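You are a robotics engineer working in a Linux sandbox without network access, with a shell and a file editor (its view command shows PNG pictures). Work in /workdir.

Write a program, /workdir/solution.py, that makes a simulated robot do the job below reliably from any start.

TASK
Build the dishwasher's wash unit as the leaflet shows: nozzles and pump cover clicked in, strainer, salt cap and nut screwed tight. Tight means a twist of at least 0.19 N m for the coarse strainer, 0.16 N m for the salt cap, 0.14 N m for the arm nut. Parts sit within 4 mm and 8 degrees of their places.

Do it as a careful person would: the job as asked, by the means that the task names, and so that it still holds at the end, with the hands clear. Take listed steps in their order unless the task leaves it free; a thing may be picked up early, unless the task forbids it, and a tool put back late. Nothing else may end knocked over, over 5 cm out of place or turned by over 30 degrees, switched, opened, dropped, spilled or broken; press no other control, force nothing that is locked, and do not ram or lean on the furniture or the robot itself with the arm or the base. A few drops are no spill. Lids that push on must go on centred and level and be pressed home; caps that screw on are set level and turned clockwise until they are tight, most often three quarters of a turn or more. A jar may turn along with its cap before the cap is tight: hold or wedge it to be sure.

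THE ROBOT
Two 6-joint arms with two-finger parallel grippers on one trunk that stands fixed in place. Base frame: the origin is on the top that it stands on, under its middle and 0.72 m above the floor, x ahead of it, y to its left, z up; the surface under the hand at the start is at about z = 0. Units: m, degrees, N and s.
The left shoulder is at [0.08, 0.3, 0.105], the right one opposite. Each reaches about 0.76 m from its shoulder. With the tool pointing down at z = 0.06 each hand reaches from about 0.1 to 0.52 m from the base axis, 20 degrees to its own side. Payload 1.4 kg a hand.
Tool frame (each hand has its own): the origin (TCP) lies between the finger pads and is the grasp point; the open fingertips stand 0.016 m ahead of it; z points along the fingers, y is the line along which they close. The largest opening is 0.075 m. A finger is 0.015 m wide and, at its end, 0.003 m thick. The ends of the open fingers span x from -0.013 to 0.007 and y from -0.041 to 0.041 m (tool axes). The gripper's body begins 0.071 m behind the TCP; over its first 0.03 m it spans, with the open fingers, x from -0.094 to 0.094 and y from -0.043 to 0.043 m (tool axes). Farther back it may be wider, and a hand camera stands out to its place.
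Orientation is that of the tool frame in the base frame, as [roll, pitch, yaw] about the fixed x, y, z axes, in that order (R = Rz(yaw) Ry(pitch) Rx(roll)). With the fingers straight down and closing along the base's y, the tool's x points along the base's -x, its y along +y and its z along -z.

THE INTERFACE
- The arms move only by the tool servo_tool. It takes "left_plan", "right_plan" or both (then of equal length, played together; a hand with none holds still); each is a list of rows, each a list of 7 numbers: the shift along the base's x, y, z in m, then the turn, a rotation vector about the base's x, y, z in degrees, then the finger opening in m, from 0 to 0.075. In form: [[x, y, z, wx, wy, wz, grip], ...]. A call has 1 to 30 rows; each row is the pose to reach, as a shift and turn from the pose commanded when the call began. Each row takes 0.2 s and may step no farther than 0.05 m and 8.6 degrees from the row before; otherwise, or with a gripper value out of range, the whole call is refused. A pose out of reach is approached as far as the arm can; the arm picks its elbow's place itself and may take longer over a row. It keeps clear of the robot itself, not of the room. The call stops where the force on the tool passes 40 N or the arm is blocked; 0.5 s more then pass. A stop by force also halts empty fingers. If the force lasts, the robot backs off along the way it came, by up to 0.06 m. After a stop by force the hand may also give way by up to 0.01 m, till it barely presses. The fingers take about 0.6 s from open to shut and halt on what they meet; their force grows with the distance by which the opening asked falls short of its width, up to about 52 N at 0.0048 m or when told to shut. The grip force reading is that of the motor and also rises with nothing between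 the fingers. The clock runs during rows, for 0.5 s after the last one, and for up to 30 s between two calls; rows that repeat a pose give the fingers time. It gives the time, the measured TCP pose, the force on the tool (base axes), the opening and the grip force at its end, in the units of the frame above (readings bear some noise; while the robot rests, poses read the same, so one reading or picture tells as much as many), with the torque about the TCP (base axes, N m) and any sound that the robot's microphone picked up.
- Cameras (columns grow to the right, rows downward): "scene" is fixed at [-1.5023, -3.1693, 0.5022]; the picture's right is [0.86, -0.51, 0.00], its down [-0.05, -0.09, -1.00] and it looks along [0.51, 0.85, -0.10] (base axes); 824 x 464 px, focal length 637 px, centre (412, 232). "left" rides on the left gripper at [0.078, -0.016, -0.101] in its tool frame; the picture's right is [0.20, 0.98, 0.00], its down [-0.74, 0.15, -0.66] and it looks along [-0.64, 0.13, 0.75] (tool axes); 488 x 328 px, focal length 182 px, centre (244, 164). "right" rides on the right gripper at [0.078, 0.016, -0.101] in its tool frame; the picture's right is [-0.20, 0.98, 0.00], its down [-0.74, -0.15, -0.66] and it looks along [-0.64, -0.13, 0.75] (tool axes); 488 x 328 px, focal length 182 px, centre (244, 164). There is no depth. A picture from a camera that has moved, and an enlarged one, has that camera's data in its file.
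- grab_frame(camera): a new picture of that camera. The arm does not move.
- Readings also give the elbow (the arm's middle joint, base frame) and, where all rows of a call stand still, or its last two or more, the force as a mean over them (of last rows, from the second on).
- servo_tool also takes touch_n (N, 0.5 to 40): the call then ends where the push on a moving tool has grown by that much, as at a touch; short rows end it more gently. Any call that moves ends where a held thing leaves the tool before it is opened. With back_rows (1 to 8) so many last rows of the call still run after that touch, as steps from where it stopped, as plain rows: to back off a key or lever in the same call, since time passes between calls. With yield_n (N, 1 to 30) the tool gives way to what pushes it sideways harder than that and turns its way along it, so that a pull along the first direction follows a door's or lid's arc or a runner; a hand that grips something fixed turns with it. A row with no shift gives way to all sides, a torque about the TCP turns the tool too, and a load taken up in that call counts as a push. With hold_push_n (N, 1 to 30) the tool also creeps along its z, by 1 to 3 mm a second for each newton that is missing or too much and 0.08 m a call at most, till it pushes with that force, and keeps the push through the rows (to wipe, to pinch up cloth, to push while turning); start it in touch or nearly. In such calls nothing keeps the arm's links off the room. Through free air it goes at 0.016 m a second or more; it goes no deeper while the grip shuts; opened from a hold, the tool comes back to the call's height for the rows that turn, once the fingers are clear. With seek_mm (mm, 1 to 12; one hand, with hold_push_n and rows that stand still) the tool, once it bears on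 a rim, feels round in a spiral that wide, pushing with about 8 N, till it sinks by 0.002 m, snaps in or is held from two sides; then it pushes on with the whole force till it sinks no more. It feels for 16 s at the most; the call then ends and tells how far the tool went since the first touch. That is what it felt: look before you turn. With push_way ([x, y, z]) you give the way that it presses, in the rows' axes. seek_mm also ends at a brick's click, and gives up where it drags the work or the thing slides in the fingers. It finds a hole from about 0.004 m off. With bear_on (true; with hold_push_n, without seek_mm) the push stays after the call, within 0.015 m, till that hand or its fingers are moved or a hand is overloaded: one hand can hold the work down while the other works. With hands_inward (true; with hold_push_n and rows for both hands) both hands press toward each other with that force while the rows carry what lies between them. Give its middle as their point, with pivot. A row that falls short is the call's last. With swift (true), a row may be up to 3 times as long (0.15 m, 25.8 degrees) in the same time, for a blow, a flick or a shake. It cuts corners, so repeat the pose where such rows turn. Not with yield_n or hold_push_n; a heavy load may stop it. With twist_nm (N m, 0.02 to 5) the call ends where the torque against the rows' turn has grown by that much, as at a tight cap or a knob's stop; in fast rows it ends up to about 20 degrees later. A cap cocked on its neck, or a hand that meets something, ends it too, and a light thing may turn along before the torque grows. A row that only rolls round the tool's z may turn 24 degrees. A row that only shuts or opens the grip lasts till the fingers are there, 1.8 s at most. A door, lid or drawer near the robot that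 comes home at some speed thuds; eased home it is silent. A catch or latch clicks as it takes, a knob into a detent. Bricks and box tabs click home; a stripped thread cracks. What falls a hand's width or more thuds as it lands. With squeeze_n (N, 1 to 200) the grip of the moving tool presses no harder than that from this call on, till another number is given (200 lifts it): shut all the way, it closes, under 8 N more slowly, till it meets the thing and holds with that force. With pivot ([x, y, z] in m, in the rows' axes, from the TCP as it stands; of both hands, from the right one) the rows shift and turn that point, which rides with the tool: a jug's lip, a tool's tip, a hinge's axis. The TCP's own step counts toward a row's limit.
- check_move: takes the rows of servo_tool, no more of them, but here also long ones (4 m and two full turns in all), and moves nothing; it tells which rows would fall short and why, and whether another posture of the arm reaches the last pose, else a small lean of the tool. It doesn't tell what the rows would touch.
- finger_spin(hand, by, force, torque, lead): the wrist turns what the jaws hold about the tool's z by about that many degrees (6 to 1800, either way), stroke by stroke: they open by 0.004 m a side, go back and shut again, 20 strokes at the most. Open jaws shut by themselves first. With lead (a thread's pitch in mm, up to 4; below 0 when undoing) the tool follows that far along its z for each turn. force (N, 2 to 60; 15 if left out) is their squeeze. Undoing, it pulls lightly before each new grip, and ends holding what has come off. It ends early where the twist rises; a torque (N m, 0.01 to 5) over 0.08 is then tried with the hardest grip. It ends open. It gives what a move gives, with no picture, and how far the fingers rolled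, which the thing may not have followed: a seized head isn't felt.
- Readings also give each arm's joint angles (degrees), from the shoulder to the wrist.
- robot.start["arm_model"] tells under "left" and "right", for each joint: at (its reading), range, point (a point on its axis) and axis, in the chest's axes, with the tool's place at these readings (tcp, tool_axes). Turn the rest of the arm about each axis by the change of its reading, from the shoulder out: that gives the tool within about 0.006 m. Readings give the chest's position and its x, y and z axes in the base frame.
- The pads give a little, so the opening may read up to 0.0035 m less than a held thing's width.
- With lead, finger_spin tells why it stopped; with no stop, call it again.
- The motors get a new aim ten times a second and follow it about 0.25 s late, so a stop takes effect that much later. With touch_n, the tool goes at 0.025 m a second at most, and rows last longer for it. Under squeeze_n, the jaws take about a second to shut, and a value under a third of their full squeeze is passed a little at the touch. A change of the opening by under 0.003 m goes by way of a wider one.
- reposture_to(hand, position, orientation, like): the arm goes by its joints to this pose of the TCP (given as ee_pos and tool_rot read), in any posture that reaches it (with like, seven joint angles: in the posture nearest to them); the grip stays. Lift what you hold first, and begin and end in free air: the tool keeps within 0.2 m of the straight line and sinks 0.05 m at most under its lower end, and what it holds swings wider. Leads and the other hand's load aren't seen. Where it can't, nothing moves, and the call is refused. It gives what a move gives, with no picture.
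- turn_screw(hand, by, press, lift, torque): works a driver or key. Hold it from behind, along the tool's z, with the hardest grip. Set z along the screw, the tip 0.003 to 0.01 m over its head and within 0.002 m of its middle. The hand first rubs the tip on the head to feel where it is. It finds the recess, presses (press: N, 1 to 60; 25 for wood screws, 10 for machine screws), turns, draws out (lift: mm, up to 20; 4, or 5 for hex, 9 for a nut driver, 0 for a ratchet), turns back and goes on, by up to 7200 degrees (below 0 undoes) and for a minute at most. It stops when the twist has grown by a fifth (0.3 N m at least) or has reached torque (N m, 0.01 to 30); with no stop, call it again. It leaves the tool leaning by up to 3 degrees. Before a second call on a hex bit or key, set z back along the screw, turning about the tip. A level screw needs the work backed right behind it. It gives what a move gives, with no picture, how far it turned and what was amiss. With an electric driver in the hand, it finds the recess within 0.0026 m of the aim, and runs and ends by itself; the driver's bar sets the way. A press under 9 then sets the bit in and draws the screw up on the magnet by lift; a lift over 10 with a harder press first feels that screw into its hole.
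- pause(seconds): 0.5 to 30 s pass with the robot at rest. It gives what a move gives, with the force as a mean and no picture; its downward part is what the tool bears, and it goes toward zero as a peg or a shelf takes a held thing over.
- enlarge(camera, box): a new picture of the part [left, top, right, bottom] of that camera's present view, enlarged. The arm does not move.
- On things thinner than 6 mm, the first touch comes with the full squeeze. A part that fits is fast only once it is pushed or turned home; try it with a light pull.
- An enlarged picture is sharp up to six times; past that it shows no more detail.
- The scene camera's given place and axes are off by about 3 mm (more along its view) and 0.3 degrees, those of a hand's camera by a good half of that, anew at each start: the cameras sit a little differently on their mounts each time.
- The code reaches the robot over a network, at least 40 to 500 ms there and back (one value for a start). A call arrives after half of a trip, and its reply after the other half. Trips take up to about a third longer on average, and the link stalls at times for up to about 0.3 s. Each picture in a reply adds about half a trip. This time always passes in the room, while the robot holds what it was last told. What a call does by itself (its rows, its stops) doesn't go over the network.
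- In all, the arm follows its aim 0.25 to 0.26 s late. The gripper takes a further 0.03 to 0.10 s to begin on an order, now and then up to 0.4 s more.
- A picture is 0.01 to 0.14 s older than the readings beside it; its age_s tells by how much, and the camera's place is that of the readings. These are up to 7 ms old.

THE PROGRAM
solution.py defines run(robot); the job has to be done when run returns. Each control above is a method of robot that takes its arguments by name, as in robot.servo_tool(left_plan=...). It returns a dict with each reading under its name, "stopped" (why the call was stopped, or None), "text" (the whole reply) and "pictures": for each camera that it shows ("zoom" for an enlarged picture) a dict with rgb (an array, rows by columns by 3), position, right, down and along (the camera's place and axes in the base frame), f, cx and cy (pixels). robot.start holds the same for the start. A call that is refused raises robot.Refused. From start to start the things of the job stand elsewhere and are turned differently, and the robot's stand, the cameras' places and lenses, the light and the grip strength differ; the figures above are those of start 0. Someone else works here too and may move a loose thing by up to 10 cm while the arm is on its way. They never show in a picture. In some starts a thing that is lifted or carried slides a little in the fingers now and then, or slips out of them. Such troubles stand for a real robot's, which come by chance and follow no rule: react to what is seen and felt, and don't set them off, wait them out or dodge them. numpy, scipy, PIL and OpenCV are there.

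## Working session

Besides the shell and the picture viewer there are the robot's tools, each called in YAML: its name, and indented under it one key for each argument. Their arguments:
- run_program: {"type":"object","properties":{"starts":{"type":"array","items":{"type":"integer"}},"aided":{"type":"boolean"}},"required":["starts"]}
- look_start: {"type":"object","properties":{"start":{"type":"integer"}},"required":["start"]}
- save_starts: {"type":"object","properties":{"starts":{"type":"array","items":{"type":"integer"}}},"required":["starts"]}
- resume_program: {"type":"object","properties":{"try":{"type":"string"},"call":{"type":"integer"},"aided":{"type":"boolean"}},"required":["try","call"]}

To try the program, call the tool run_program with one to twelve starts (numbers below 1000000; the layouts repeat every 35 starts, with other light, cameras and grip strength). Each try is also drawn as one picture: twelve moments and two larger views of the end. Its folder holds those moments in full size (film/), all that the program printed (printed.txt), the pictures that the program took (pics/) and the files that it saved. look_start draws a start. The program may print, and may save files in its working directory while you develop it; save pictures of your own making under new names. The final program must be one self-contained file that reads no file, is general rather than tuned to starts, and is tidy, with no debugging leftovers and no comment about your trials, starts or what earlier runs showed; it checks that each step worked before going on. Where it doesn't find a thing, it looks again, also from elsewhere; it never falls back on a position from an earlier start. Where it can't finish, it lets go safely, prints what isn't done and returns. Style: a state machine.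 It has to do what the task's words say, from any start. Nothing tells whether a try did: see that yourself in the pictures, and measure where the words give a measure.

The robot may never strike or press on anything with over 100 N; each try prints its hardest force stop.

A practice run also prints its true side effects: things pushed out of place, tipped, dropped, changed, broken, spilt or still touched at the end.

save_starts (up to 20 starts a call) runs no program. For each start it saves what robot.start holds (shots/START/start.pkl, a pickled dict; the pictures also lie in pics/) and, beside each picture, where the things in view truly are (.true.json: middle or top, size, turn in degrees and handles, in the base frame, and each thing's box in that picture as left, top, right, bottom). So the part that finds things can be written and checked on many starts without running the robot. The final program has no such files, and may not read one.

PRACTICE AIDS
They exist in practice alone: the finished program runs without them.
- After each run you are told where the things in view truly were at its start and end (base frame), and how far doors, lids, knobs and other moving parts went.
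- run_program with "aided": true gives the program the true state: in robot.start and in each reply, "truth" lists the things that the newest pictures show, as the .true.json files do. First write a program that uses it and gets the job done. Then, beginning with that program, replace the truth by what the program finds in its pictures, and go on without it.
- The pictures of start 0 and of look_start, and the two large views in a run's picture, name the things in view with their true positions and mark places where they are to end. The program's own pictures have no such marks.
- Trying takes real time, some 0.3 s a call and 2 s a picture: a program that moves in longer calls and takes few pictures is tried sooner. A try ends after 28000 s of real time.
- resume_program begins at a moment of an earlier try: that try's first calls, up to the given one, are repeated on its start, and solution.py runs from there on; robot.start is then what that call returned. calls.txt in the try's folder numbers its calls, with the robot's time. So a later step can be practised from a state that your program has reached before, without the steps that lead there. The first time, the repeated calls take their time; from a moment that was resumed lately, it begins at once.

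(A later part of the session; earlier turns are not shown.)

run_program:
  starts: [12,13,14,15,16,17,18,19,20,21,22,23]
  aided: true

```text
start 12: the program ran to its end; ended at 13 s after 18 calls; force stops 0; side effects: none; picture: runs/010_start12/film.png
truly, at the start (base frame, m): sump plate middle [0.255, -0.147, 0.062], turned -89.0 degrees; check valve middle [0.432, 0.154, 0.023], turned 1.0 degrees; pump impeller middle [0.092, 0.151, 0.014], turned -78.0 degrees; mesh sleeve middle [0.255, 0.221, 0.028], turned 86.0 degrees; arm pillar middle [0.321, 0.253, 0.039], turned 9.0 degrees; wash arm middle [0.395, -0.13, 0.019], turned -90.0 degrees; thrust washer middle [0.266, -0.471, 0.018], turned -90.0 degrees; pump cover middle [0.31, 0.058, 0.022], turned -89.0 degrees; coarse strainer middle [0.108, 0.079, 0.03], turned -5.0 degrees; salt cap middle [0.041, -0.124, 0.011], turned -58.0 degrees; arm nut middle [0.275, -0.582, 0.011], turned 53.0 degrees; spray nozzle middle [0.429, -0.52, 0.008], turned -95.0 degrees; spray nozzle middle [0.449, -0.359, 0.011], turned 92.0 degrees; spray nozzle middle [0.381, -0.376, 0.011], turned 22.0 degrees; drive nozzle middle [0.326, -0.336, 0.019], turned -178.0 degrees; sump board middle [0.311, 0.182, 0.012], turned -92.0 degrees
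truly, at the end (base frame, m): sump plate middle [0.255, -0.147, 0.062], turned -89.0 degrees; check valve middle [0.432, 0.154, 0.023], turned 1.0 degrees; pump impeller middle [0.092, 0.151, 0.014], turned -78.0 degrees; mesh sleeve middle [0.255, 0.221, 0.028], turned 86.0 degrees; arm pillar middle [0.321, 0.253, 0.039], turned 9.0 degrees; wash arm middle [0.395, -0.13, 0.019], turned -90.0 degrees; pump cover middle [0.31, 0.058, 0.022], turned -89.0 degrees; coarse strainer middle [0.108, 0.079, 0.03], turned -5.0 degrees; salt cap middle [0.041, -0.124, 0.011], turned -58.0 degrees; arm nut middle [0.275, -0.582, 0.011], turned 53.0 degrees; spray nozzle middle [0.429, -0.52, 0.008], turned -95.0 degrees; spray nozzle middle [0.449, -0.359, 0.011], turned 92.0 degrees; spray nozzle middle [0.381, -0.376, 0.011], turned 22.0 degrees; drive nozzle middle [0.326, -0.336, 0.019], turned -178.0 degrees; sump board middle [0.311, 0.182, 0.012], turned -92.0 degrees; arm rest middle [0.395, -0.13, 0.006], turned -90.0 degrees

start 13: the program ran to its end; ended at 14 s after 18 calls; force stops 0; side effects: none; picture: runs/010_start13/film.png
truly, at the start (base frame, m): sump plate middle [0.332, -0.127, 0.062], turned -95.0 degrees; mesh sleeve middle [0.473, 0.284, 0.028], turned -67.0 degrees; arm pillar middle [0.217, 0.138, 0.031], turned -10.0 degrees; bearing ring middle [0.417, -0.399, 0.02], turned -92.0 degrees; wash arm middle [0.486, -0.139, 0.019], turned -93.0 degrees; thrust washer middle [0.415, -0.489, 0.018], turned -92.0 degrees; pump cover middle [0.373, 0.284, 0.025], turned -112.0 degrees; coarse strainer middle [0.374, 0.093, 0.038], turned 64.0 degrees; salt cap middle [0.601, 0.089, 0.011], turned 11.0 degrees; arm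 nut middle [0.205, -0.499, 0.011], turned -12.0 degrees; spray nozzle middle [0.347, -0.55, 0.011], turned 150.0 degrees; spray nozzle middle [0.477, -0.54, 0.019], turned 132.0 degrees; sump board middle [0.38, 0.185, 0.012], turned -90.0 degrees; nozzle board middle [0.396, -0.443, 0.01], turned -92.0 degrees; arm rest middle [0.486, -0.139, 0.006], turned -93.0 degrees; wash unit leaflet middle [0.673, -0.223, 0.133], turned -87.0 degrees
truly, at the end (base frame, m): sump plate middle [0.332, -0.127, 0.062], turned -95.0 degrees; check valve middle [0.285, 0.168, 0.023], turned 95.0 degrees; mesh sleeve middle [0.473, 0.284, 0.028], turned -67.0 degrees; arm pillar middle [0.217, 0.138, 0.031], turned -10.0 degrees; bearing ring middle [0.417, -0.399, 0.02], turned -92.0 degrees; wash arm middle [0.486, -0.139, 0.019], turned -93.0 degrees; thrust washer middle [0.415, -0.489, 0.018], turned -92.0 degrees; pump cover middle [0.373, 0.284, 0.025], turned -112.0 degrees; coarse strainer middle [0.374, 0.093, 0.038], turned 64.0 degrees; salt cap middle [0.601, 0.089, 0.011], turned 11.0 degrees; arm nut middle [0.205, -0.499, 0.011], turned -12.0 degrees; spray nozzle middle [0.527, -0.441, 0.011], turned 171.0 degrees; spray nozzle middle [0.347, -0.55, 0.011], turned 150.0 degrees; spray nozzle middle [0.477, -0.54, 0.019], turned 132.0 degrees; sump board middle [0.38, 0.185, 0.012], turned -90.0 degrees; arm rest middle [0.486, -0.139, 0.006], turned -93.0 degrees

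start 14: the program ran to its end; ended at 13 s after 18 calls; force stops 0; side effects: none; picture: runs/010_start14/film.png
truly, at the start (base frame, m): sump plate middle [0.319, 0.19, 0.062], turned 87.0 degrees; mesh sleeve middle [0.268, 0.502, 0.028], turned 79.0 degrees; arm pillar middle [0.543, 0.432, 0.031], turned 2.0 degrees; bearing ring middle [0.39, -0.082, 0.02], turned -90.0 degrees; wash arm middle [0.471, 0.183, 0.019], turned -89.0 degrees; thrust washer middle [0.391, -0.172, 0.018], turned -90.0 degrees; pump cover middle [0.394, 0.666, 0.017], turned 69.0 degrees; coarse strainer middle [0.559, 0.508, 0.03], turned -160.0 degrees; arm nut middle [0.147, -0.066, 0.011], turned -179.0 degrees; spray nozzle middle [0.39, -0.256, 0.011], turned -163.0 degrees; spray nozzle middle [0.527, -0.125, 0.011], turned -172.0 degrees; spray nozzle middle [0.477, -0.192, 0.019], turned -25.0 degrees; spray nozzle middle [0.459, -0.068, 0.019], turned 178.0 degrees; spray nozzle middle [0.318, -0.259, 0.011], turned -112.0 degrees; drive nozzle middle [0.544, 0.018, 0.011], turned -46.0 degrees; tall hoop middle [0.3, -0.39, 0.064], turned -90.0 degrees
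truly, at the end (base frame, m): sump plate middle [0.319, 0.19, 0.062], turned 87.0 degrees; mesh sleeve middle [0.268, 0.502, 0.028], turned 79.0 degrees; arm pillar middle [0.543, 0.432, 0.031], turned 2.0 degrees; bearing ring middle [0.39, -0.082, 0.02], turned -90.0 degrees; wash arm middle [0.471, 0.183, 0.019], turned -89.0 degrees; thrust washer middle [0.391, -0.172, 0.018], turned -90.0 degrees; pump cover middle [0.394, 0.666, 0.017], turned 69.0 degrees; coarse strainer middle [0.559, 0.508, 0.03], turned -160.0 degrees; arm nut middle [0.147, -0.066, 0.011], turned -179.0 degrees; spray nozzle middle [0.242, -0.171, 0.011], turned 70.0 degrees; spray nozzle middle [0.39, -0.256, 0.011], turned -163.0 degrees; spray nozzle middle [0.527, -0.125, 0.011], turned -172.0 degrees; drive nozzle middle [0.283, 0.019, 0.011], turned -44.0 degrees; spray nozzle middle [0.477, -0.192, 0.019], turned -25.0 degrees; spray nozzle middle [0.459, -0.068, 0.019], turned 178.0 degrees; spray nozzle middle [0.318, -0.259, 0.011], turned -112.0 degrees

start 15: the program ran to its end; ended at 13 s after 18 calls; force stops 0; side effects: none; picture: runs/010_start15/film.png
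truly, at the start (base frame, m): sump plate middle [0.268, -0.154, 0.062], turned -58.0 degrees; check valve middle [0.489, 0.176, 0.023], turned 51.0 degrees; pump impeller middle [0.392, 0.042, 0.014], turned 3.0 degrees; mesh sleeve middle [0.252, 0.293, 0.024], turned 30.0 degrees; arm pillar middle [0.43, 0.163, 0.039], turned -13.0 degrees; wash arm middle [0.492, -0.125, 0.019], turned -87.0 degrees; thrust washer middle [0.397, -0.479, 0.018], turned -91.0 degrees; pump cover middle [0.18, 0.194, 0.017], turned 152.0 degrees; coarse strainer middle [0.389, 0.374, 0.03], turned 111.0 degrees; arm nut middle [0.386, -0.601, 0.011], turned -80.0 degrees; spray nozzle middle [0.435, -0.556, 0.011], turned 11.0 degrees; spray nozzle middle [0.19, -0.43, 0.011], turned 61.0 degrees; drive nozzle middle [0.2, -0.492, 0.007], turned 80.0 degrees; spray nozzle middle [0.22, -0.365, 0.011], turned 32.0 degrees; spray nozzle middle [0.315, -0.584, 0.011], turned -165.0 degrees; spray nozzle middle [0.52, -0.476, 0.011], turned 70.0 degrees
truly, at the end (base frame, m): sump plate middle [0.268, -0.154, 0.062], turned -58.0 degrees; check valve middle [0.489, 0.176, 0.023], turned 51.0 degrees; pump impeller middle [0.392, 0.042, 0.014], turned 3.0 degrees; arm pillar middle [0.43, 0.163, 0.039], turned -13.0 degrees; bearing ring middle [0.398, -0.389, 0.02], turned -91.0 degrees; wash arm middle [0.492, -0.125, 0.019], turned -87.0 degrees; thrust washer middle [0.397, -0.479, 0.018], turned -91.0 degrees; pump cover middle [0.18, 0.194, 0.017], turned 152.0 degrees; coarse strainer middle [0.389, 0.374, 0.03], turned 111.0 degrees; arm nut middle [0.386, -0.601, 0.011], turned -80.0 degrees; spray nozzle middle [0.567, -0.362, 0.011], turned 0.0 degrees; spray nozzle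 middle [0.435, -0.556, 0.011], turned 11.0 degrees; spray nozzle middle [0.52, -0.476, 0.011], turned 70.0 degrees; sump board middle [0.38, 0.185, 0.012], turned -90.0 degrees; nozzle board middle [0.377, -0.434, 0.01], turned -91.0 degrees; arm rest middle [0.492, -0.125, 0.006], turned -87.0 degrees

start 16: the program ran to its end; ended at 19 s after 18 calls; force stops 0; side effects: none; picture: runs/010_start16/film.png
truly, at the start (base frame, m): sump plate middle [0.292, -0.023, 0.062], turned 124.0 degrees; check valve middle [0.399, 0.293, 0.023], turned -13.0 degrees; mesh sleeve middle [0.221, 0.382, 0.02], turned 106.0 degrees; arm pillar middle [0.347, 0.438, 0.031], turned -118.0 degrees; bearing ring middle [0.4, -0.29, 0.02], turned -90.0 degrees; wash arm middle [0.509, -0.028, 0.019], turned -93.0 degrees; thrust washer middle [0.4, -0.38, 0.018], turned -90.0 degrees; pump cover middle [0.24, 0.299, 0.022], turned 13.0 degrees; coarse strainer middle [0.503, 0.384, 0.038], turned 57.0 degrees; salt cap middle [0.577, 0.276, 0.011], turned -116.0 degrees; arm nut middle [0.501, -0.265, 0.019], turned -41.0 degrees; spray nozzle middle [0.306, -0.493, 0.011], turned -28.0 degrees; spray nozzle middle [0.451, -0.395, 0.019], turned 33.0 degrees; spray nozzle middle [0.442, -0.208, 0.011], turned 94.0 degrees; spray nozzle middle [0.529, -0.384, 0.011], turned 170.0 degrees; sump board middle [0.38, 0.285, 0.012], turned -90.0 degrees
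truly, at the end (base frame, m): sump plate middle [0.292, -0.023, 0.062], turned 124.0 degrees; check valve middle [0.399, 0.293, 0.023], turned -13.0 degrees; mesh sleeve middle [0.221, 0.382, 0.02], turned 106.0 degrees; arm pillar middle [0.347, 0.438, 0.031], turned -118.0 degrees; bearing ring middle [0.4, -0.29, 0.02], turned -90.0 degrees; wash arm middle [0.509, -0.028, 0.019], turned -93.0 degrees; thrust washer middle [0.4, -0.38, 0.018], turned -90.0 degrees; pump cover middle [0.24, 0.299, 0.022], turned 13.0 degrees; coarse strainer middle [0.503, 0.384, 0.038], turned 57.0 degrees; salt cap middle [0.577, 0.276, 0.011], turned -116.0 degrees; arm nut middle [0.501, -0.265, 0.019], turned -41.0 degrees; spray nozzle middle [0.306, -0.493, 0.011], turned -28.0 degrees; spray nozzle middle [0.451, -0.395, 0.019], turned 33.0 degrees; spray nozzle middle [0.442, -0.208, 0.011], turned 94.0 degrees; spray nozzle middle [0.294, -0.212, 0.011], turned 169.0 degrees; spray nozzle middle [0.529, -0.384, 0.011], turned 170.0 degrees

start 17: the program ran to its end; ended at 15 s after 18 calls; force stops 0; side effects: none; picture: runs/010_start17/film.png
truly, at the start (base frame, m): sump plate middle [0.297, 0.08, 0.062], turned -87.0 degrees; check valve middle [0.422, 0.461, 0.023], turned -9.0 degrees; mesh sleeve middle [0.24, 0.376, 0.028], turned 95.0 degrees; arm pillar middle [0.382, 0.283, 0.039], turned -102.0 degrees; bearing ring middle [0.35, -0.19, 0.02], turned -90.0 degrees; wash arm middle [0.447, 0.062, 0.019], turned -92.0 degrees; thrust washer middle [0.35, -0.28, 0.018], turned -90.0 degrees; coarse strainer middle [0.338, 0.402, 0.038], turned 128.0 degrees; salt cap middle [0.294, 0.549, 0.011], turned 6.0 degrees; spray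 nozzle middle [0.417, -0.338, 0.011], turned -76.0 degrees; spray nozzle middle [0.504, -0.276, 0.007], turned 75.0 degrees; drive nozzle middle [0.321, -0.349, 0.011], turned 179.0 degrees; sump board middle [0.342, 0.374, 0.012], turned -91.0 degrees; nozzle board middle [0.33, -0.235, 0.01], turned -90.0 degrees; tall hoop middle [0.25, -0.49, 0.064], turned -90.0 degrees; cutlery holder middle [0.38, -0.535, 0.051], turned 0.0 degrees
truly, at the end (base frame, m): sump plate middle [0.297, 0.08, 0.062], turned -87.0 degrees; check valve middle [0.422, 0.461, 0.023], turned -9.0 degrees; mesh sleeve middle [0.24, 0.376, 0.028], turned 95.0 degrees; arm pillar middle [0.382, 0.283, 0.039], turned -102.0 degrees; bearing ring middle [0.35, -0.19, 0.02], turned -90.0 degrees; wash arm middle [0.447, 0.062, 0.019], turned -92.0 degrees; thrust washer middle [0.35, -0.28, 0.018], turned -90.0 degrees; coarse strainer middle [0.338, 0.402, 0.038], turned 128.0 degrees; arm nut middle [0.573, -0.195, 0.011], turned 85.0 degrees; spray nozzle middle [0.417, -0.338, 0.011], turned -76.0 degrees; spray nozzle middle [0.215, -0.119, 0.011], turned 114.0 degrees; spray nozzle middle [0.504, -0.276, 0.007], turned 75.0 degrees; drive nozzle middle [0.321, -0.349, 0.011], turned 179.0 degrees; nozzle board middle [0.33, -0.235, 0.01], turned -90.0 degrees; sump board middle [0.342, 0.374, 0.012], turned -91.0 degrees; tall hoop middle [0.25, -0.49, 0.064], turned -90.0 degrees

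start 18: the program ran to its end; ended at 13 s after 18 calls; force stops 0; side effects: none; picture: runs/010_start18/film.png
truly, at the start (base frame, m): sump plate middle [0.244, -0.006, 0.062], turned -24.0 degrees; check valve middle [0.495, 0.321, 0.023], turned -148.0 degrees; mesh sleeve middle [0.464, 0.399, 0.026], turned 36.0 degrees; arm pillar middle [0.369, 0.329, 0.039], turned -127.0 degrees; bearing ring middle [0.4, -0.29, 0.02], turned -90.0 degrees; wash arm middle [0.472, -0.036, 0.019], turned -95.0 degrees; thrust washer middle [0.4, -0.38, 0.018], turned -90.0 degrees; pump cover middle [0.428, 0.214, 0.025], turned 108.0 degrees; coarse strainer middle [0.334, 0.47, 0.03], turned 123.0 degrees; salt cap middle [0.521, 0.218, 0.015], turned -41.0 degrees; arm nut middle [0.544, -0.399, 0.011], turned -124.0 degrees; spray nozzle middle [0.323, -0.49, 0.007], turned 0.0 degrees; spray nozzle middle [0.336, -0.189, 0.011], turned 108.0 degrees; spray nozzle middle [0.539, -0.325, 0.011], turned 49.0 degrees; drive nozzle middle [0.302, -0.484, 0.011], turned 73.0 degrees; sump board middle [0.375, 0.279, 0.012], turned -87.0 degrees
truly, at the end (base frame, m): sump plate middle [0.244, -0.006, 0.062], turned -24.0 degrees; check valve middle [0.495, 0.321, 0.023], turned -148.0 degrees; mesh sleeve middle [0.464, 0.399, 0.026], turned 36.0 degrees; arm pillar middle [0.369, 0.329, 0.039], turned -127.0 degrees; bearing ring middle [0.4, -0.29, 0.02], turned -90.0 degrees; wash arm middle [0.472, -0.036, 0.019], turned -95.0 degrees; thrust washer middle [0.4, -0.38, 0.018], turned -90.0 degrees; pump cover middle [0.428, 0.214, 0.025], turned 108.0 degrees; coarse strainer middle [0.334, 0.47, 0.03], turned 123.0 degrees; salt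 cap middle [0.521, 0.218, 0.015], turned -41.0 degrees; arm nut middle [0.544, -0.399, 0.011], turned -124.0 degrees; spray nozzle middle [0.336, -0.189, 0.011], turned 108.0 degrees; drive nozzle middle [0.472, -0.403, 0.019], turned -171.0 degrees; spray nozzle middle [0.235, -0.225, 0.011], turned 92.0 degrees; spray nozzle middle [0.539, -0.325, 0.011], turned 49.0 degrees; spray nozzle middle [0.255, -0.19, 0.011], turned -60.0 degrees

start 19: the program ran to its end; ended at 18 s after 18 calls; force stops 0; side effects: none; picture: runs/010_start19/film.png
truly, at the start (base frame, m): sump plate middle [0.218, -0.055, 0.062], turned 174.0 degrees; check valve middle [0.436, -0.043, 0.015], turned -121.0 degrees; pump impeller middle [0.428, 0.038, 0.014], turned -114.0 degrees; mesh sleeve middle [0.173, 0.227, 0.02], turned 99.0 degrees; bearing ring middle [0.4, -0.39, 0.02], turned -90.0 degrees; wash arm middle [0.509, -0.118, 0.019], turned -95.0 degrees; thrust washer middle [0.4, -0.48, 0.018], turned -90.0 degrees; pump cover middle [0.57, 0.17, 0.017], turned 148.0 degrees; coarse strainer middle [0.572, 0.333, 0.03], turned -137.0 degrees; salt cap middle [0.44, 0.381, 0.011], turned -78.0 degrees; arm nut middle [0.362, -0.195, 0.011], turned -178.0 degrees; spray nozzle middle [0.423, -0.565, 0.011], turned 177.0 degrees; spray nozzle middle [0.316, -0.239, 0.011], turned 31.0 degrees; drive nozzle middle [0.473, -0.309, 0.011], turned -164.0 degrees; spray nozzle middle [0.456, -0.458, 0.019], turned 133.0 degrees; spray nozzle middle [0.426, -0.528, 0.019], turned 34.0 degrees
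truly, at the end (base frame, m): sump plate middle [0.218, -0.055, 0.062], turned 174.0 degrees; check valve middle [0.436, -0.043, 0.015], turned -121.0 degrees; pump impeller middle [0.428, 0.038, 0.014], turned -114.0 degrees; mesh sleeve middle [0.173, 0.227, 0.02], turned 99.0 degrees; bearing ring middle [0.4, -0.39, 0.02], turned -90.0 degrees; wash arm middle [0.509, -0.118, 0.019], turned -95.0 degrees; thrust washer middle [0.4, -0.48, 0.018], turned -90.0 degrees; pump cover middle [0.57, 0.17, 0.017], turned 148.0 degrees; coarse strainer middle [0.572, 0.333, 0.03], turned -137.0 degrees; salt cap middle [0.44, 0.381, 0.011], turned -78.0 degrees; arm nut middle [0.362, -0.195, 0.011], turned -178.0 degrees; spray nozzle middle [0.423, -0.565, 0.011], turned 177.0 degrees; spray nozzle middle [0.316, -0.239, 0.011], turned 31.0 degrees; spray nozzle middle [0.274, -0.317, 0.011], turned -108.0 degrees; drive nozzle middle [0.473, -0.309, 0.011], turned -164.0 degrees; spray nozzle middle [0.456, -0.458, 0.019], turned 133.0 degrees

start 20: the program ran to its end; ended at 16 s after 18 calls; force stops 0; side effects: none; picture: runs/010_start20/film.png
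truly, at the start (base frame, m): sump plate middle [0.31, -0.13, 0.062], turned -88.0 degrees; check valve middle [0.352, 0.18, 0.023], turned -29.0 degrees; mesh sleeve middle [0.495, 0.281, 0.026], turned -157.0 degrees; arm pillar middle [0.235, 0.338, 0.031], turned 23.0 degrees; wash arm middle [0.485, -0.126, 0.019], turned -91.0 degrees; thrust washer middle [0.413, -0.489, 0.018], turned -89.0 degrees; pump cover middle [0.147, 0.105, 0.017], turned 147.0 degrees; coarse strainer middle [0.407, 0.326, 0.03], turned 86.0 degrees; salt cap middle [0.282, 0.159, 0.019], turned -95.0 degrees; arm nut middle [0.225, -0.561, 0.011], turned -173.0 degrees; spray nozzle middle [0.552, -0.416, 0.011], turned 43.0 degrees; spray nozzle middle [0.529, -0.495, 0.011], turned -140.0 degrees; drive nozzle middle [0.419, -0.292, 0.011], turned 179.0 degrees; spray nozzle middle [0.494, -0.428, 0.019], turned -84.0 degrees; spray nozzle middle [0.307, -0.311, 0.011], turned 92.0 degrees; spray nozzle middle [0.191, -0.384, 0.011], turned -71.0 degrees
truly, at the end (base frame, m): sump plate middle [0.31, -0.13, 0.062], turned -88.0 degrees; check valve middle [0.352, 0.18, 0.023], turned -29.0 degrees; mesh sleeve middle [0.495, 0.281, 0.026], turned -157.0 degrees; arm pillar middle [0.235, 0.338, 0.031], turned 23.0 degrees; bearing ring middle [0.411, -0.399, 0.02], turned -89.0 degrees; wash arm middle [0.485, -0.126, 0.019], turned -91.0 degrees; thrust washer middle [0.413, -0.489, 0.018], turned -89.0 degrees; pump cover middle [0.147, 0.105, 0.017], turned 147.0 degrees; coarse strainer middle [0.407, 0.326, 0.03], turned 86.0 degrees; salt cap middle [0.282, 0.159, 0.019], turned -95.0 degrees; arm nut middle [0.225, -0.561, 0.011], turned -173.0 degrees; spray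 nozzle middle [0.552, -0.416, 0.011], turned 43.0 degrees; spray nozzle middle [0.529, -0.495, 0.011], turned -140.0 degrees; spray nozzle middle [0.391, -0.442, 0.019], turned 170.0 degrees; drive nozzle middle [0.419, -0.292, 0.011], turned 179.0 degrees; spray nozzle middle [0.494, -0.428, 0.019], turned -84.0 degrees

start 21: the program ran to its end; ended at 18 s after 18 calls; force stops 0; side effects: none; picture: runs/010_start21/film.png
truly, at the start (base frame, m): sump plate middle [0.292, -0.065, 0.062], turned 178.0 degrees; check valve middle [0.375, 0.166, 0.023], turned 42.0 degrees; pump impeller middle [0.285, 0.446, 0.014], turned -146.0 degrees; mesh sleeve middle [0.122, 0.117, 0.024], turned 46.0 degrees; arm pillar middle [0.317, 0.149, 0.039], turned -105.0 degrees; bearing ring middle [0.4, -0.29, 0.02], turned -90.0 degrees; wash arm middle [0.493, -0.003, 0.019], turned -88.0 degrees; thrust washer middle [0.4, -0.38, 0.018], turned -90.0 degrees; pump cover middle [0.486, 0.351, 0.017], turned -107.0 degrees; coarse strainer middle [0.383, 0.242, 0.038], turned -82.0 degrees; salt cap middle [0.247, 0.107, 0.019], turned -105.0 degrees; arm nut middle [0.512, -0.329, 0.016], turned 29.0 degrees; spray nozzle middle [0.31, -0.227, 0.011], turned 171.0 degrees; spray nozzle middle [0.294, -0.423, 0.019], turned 82.0 degrees; drive nozzle middle [0.568, -0.337, 0.011], turned 149.0 degrees; spray nozzle middle [0.46, -0.241, 0.019], turned 52.0 degrees
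truly, at the end (base frame, m): sump plate middle [0.292, -0.065, 0.062], turned 178.0 degrees; check valve middle [0.375, 0.166, 0.023], turned 42.0 degrees; pump impeller middle [0.285, 0.446, 0.014], turned -146.0 degrees; mesh sleeve middle [0.122, 0.117, 0.024], turned 46.0 degrees; arm pillar middle [0.317, 0.149, 0.039], turned -105.0 degrees; bearing ring middle [0.4, -0.29, 0.02], turned -90.0 degrees; wash arm middle [0.493, -0.003, 0.019], turned -88.0 degrees; thrust washer middle [0.4, -0.38, 0.018], turned -90.0 degrees; pump cover middle [0.486, 0.351, 0.017], turned -107.0 degrees; coarse strainer middle [0.383, 0.242, 0.038], turned -82.0 degrees; salt cap middle [0.247, 0.107, 0.019], turned -105.0 degrees; arm nut middle [0.512, -0.329, 0.016], turned 29.0 degrees; spray nozzle middle [0.31, -0.227, 0.011], turned 171.0 degrees; spray nozzle middle [0.294, -0.423, 0.019], turned 82.0 degrees; spray nozzle middle [0.221, -0.409, 0.011], turned 41.0 degrees; drive nozzle middle [0.568, -0.337, 0.011], turned 149.0 degrees
0 ['head pan, tilt: [-2.2, 53.7]']
1 ['head pan, tilt: [-2.2, 53.7]']
2 ['head pan, tilt: [-2.2, 53.7]']
3 ['head pan, tilt: [-2.2, 53.7]']
4 ['head pan, tilt: [-2.2, 53.7]']
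5 ['head pan, tilt: [-2.2, 53.7]']

start 22: the program ran to its end; ended at 14 s after 18 calls; force stops 0; side effects: none; picture: runs/010_start22/film.png
truly, at the start (base frame, m): sump plate middle [0.347, 0.009, 0.062], turned -88.0 degrees; check valve middle [0.411, 0.355, 0.023], turned -41.0 degrees; mesh sleeve middle [0.219, 0.411, 0.02], turned -54.0 degrees; arm pillar middle [0.233, 0.312, 0.031], turned 51.0 degrees; bearing ring middle [0.4, -0.29, 0.02], turned -90.0 degrees; wash arm middle [0.51, -0.021, 0.019], turned -88.0 degrees; thrust washer middle [0.4, -0.38, 0.018], turned -90.0 degrees; pump cover middle [0.194, 0.164, 0.017], turned 94.0 degrees; coarse strainer middle [0.393, 0.248, 0.038], turned 20.0 degrees; salt cap middle [0.456, 0.49, 0.011], turned 101.0 degrees; arm nut middle [0.467, -0.42, 0.019], turned -91.0 degrees; spray nozzle middle [0.432, -0.466, 0.011], turned -11.0 degrees; spray nozzle middle [0.358, -0.193, 0.007], turned -15.0 degrees; spray nozzle middle [0.463, -0.279, 0.019], turned -179.0 degrees; sump board middle [0.4, 0.281, 0.012], turned -91.0 degrees; nozzle board middle [0.38, -0.335, 0.01], turned -90.0 degrees
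truly, at the end (base frame, m): sump plate middle [0.347, 0.009, 0.062], turned -88.0 degrees; check valve middle [0.411, 0.355, 0.023], turned -41.0 degrees; mesh sleeve middle [0.219, 0.411, 0.02], turned -54.0 degrees; arm pillar middle [0.233, 0.312, 0.031], turned 51.0 degrees; bearing ring middle [0.4, -0.29, 0.02], turned -90.0 degrees; wash arm middle [0.51, -0.021, 0.019], turned -88.0 degrees; thrust washer middle [0.4, -0.38, 0.018], turned -90.0 degrees; pump cover middle [0.194, 0.164, 0.017], turned 94.0 degrees; coarse strainer middle [0.393, 0.248, 0.038], turned 20.0 degrees; salt cap middle [0.456, 0.49, 0.011], turned 101.0 degrees; arm nut middle [0.467, -0.42, 0.019], turned -91.0 degrees; spray nozzle middle [0.432, -0.466, 0.011], turned -11.0 degrees; spray nozzle middle [0.358, -0.193, 0.007], turned -15.0 degrees; spray nozzle middle [0.463, -0.279, 0.019], turned -179.0 degrees; spray nozzle middle [0.31, -0.218, 0.011], turned -78.0 degrees; nozzle board middle [0.38, -0.335, 0.01], turned -90.0 degrees

start 23: the program ran to its end; ended at 19 s after 18 calls; force stops 0; side effects: none; picture: runs/010_start23/film.png
truly, at the start (base frame, m): sump plate middle [0.31, 0.186, 0.062], turned -90.0 degrees; pump impeller middle [0.449, 0.725, 0.014], turned 165.0 degrees; mesh sleeve middle [0.502, 0.617, 0.02], turned -173.0 degrees; arm pillar middle [0.231, 0.389, 0.031], turned -30.0 degrees; bearing ring middle [0.398, -0.04, 0.02], turned -94.0 degrees; wash arm middle [0.451, 0.216, 0.019], turned -90.0 degrees; thrust washer middle [0.392, -0.13, 0.018], turned -94.0 degrees; pump cover middle [0.083, 0.493, 0.017], turned 124.0 degrees; coarse strainer middle [0.214, 0.724, 0.03], turned -144.0 degrees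; salt cap middle [0.432, 0.452, 0.019], turned -126.0 degrees; arm nut middle [0.469, -0.145, 0.019], turned 123.0 degrees; drive nozzle middle [0.396, -0.09, 0.019], turned 131.0 degrees; drive nozzle middle [0.472, -0.052, 0.019], turned 45.0 degrees; cutlery holder middle [0.38, -0.385, 0.051], turned 0.0 degrees; arm rest middle [0.451, 0.216, 0.006], turned -90.0 degrees; low hoop middle [0.25, -0.374, 0.048], turned -90.0 degrees
truly, at the end (base frame, m): sump plate middle [0.31, 0.186, 0.062], turned -90.0 degrees; pump impeller middle [0.449, 0.725, 0.014], turned 165.0 degrees; mesh sleeve middle [0.502, 0.617, 0.02], turned -173.0 degrees; arm pillar middle [0.231, 0.389, 0.031], turned -30.0 degrees; bearing ring middle [0.398, -0.04, 0.02], turned -94.0 degrees; wash arm middle [0.451, 0.216, 0.019], turned -90.0 degrees; thrust washer middle [0.392, -0.13, 0.018], turned -94.0 degrees; pump cover middle [0.083, 0.493, 0.017], turned 124.0 degrees; coarse strainer middle [0.214, 0.724, 0.03], turned -144.0 degrees; salt cap middle [0.432, 0.452, 0.019], turned -126.0 degrees; arm nut middle [0.469, -0.145, 0.019], turned 123.0 degrees; spray nozzle middle [0.285, 0.026, 0.011], turned -65.0 degrees; drive nozzle middle [0.396, -0.09, 0.019], turned 131.0 degrees; spray nozzle middle [0.289, -0.236, 0.011], turned 62.0 degrees; drive nozzle middle [0.472, -0.052, 0.019], turned 45.0 degrees; tall hoop middle [0.25, -0.34, 0.064], turned -90.0 degrees
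```

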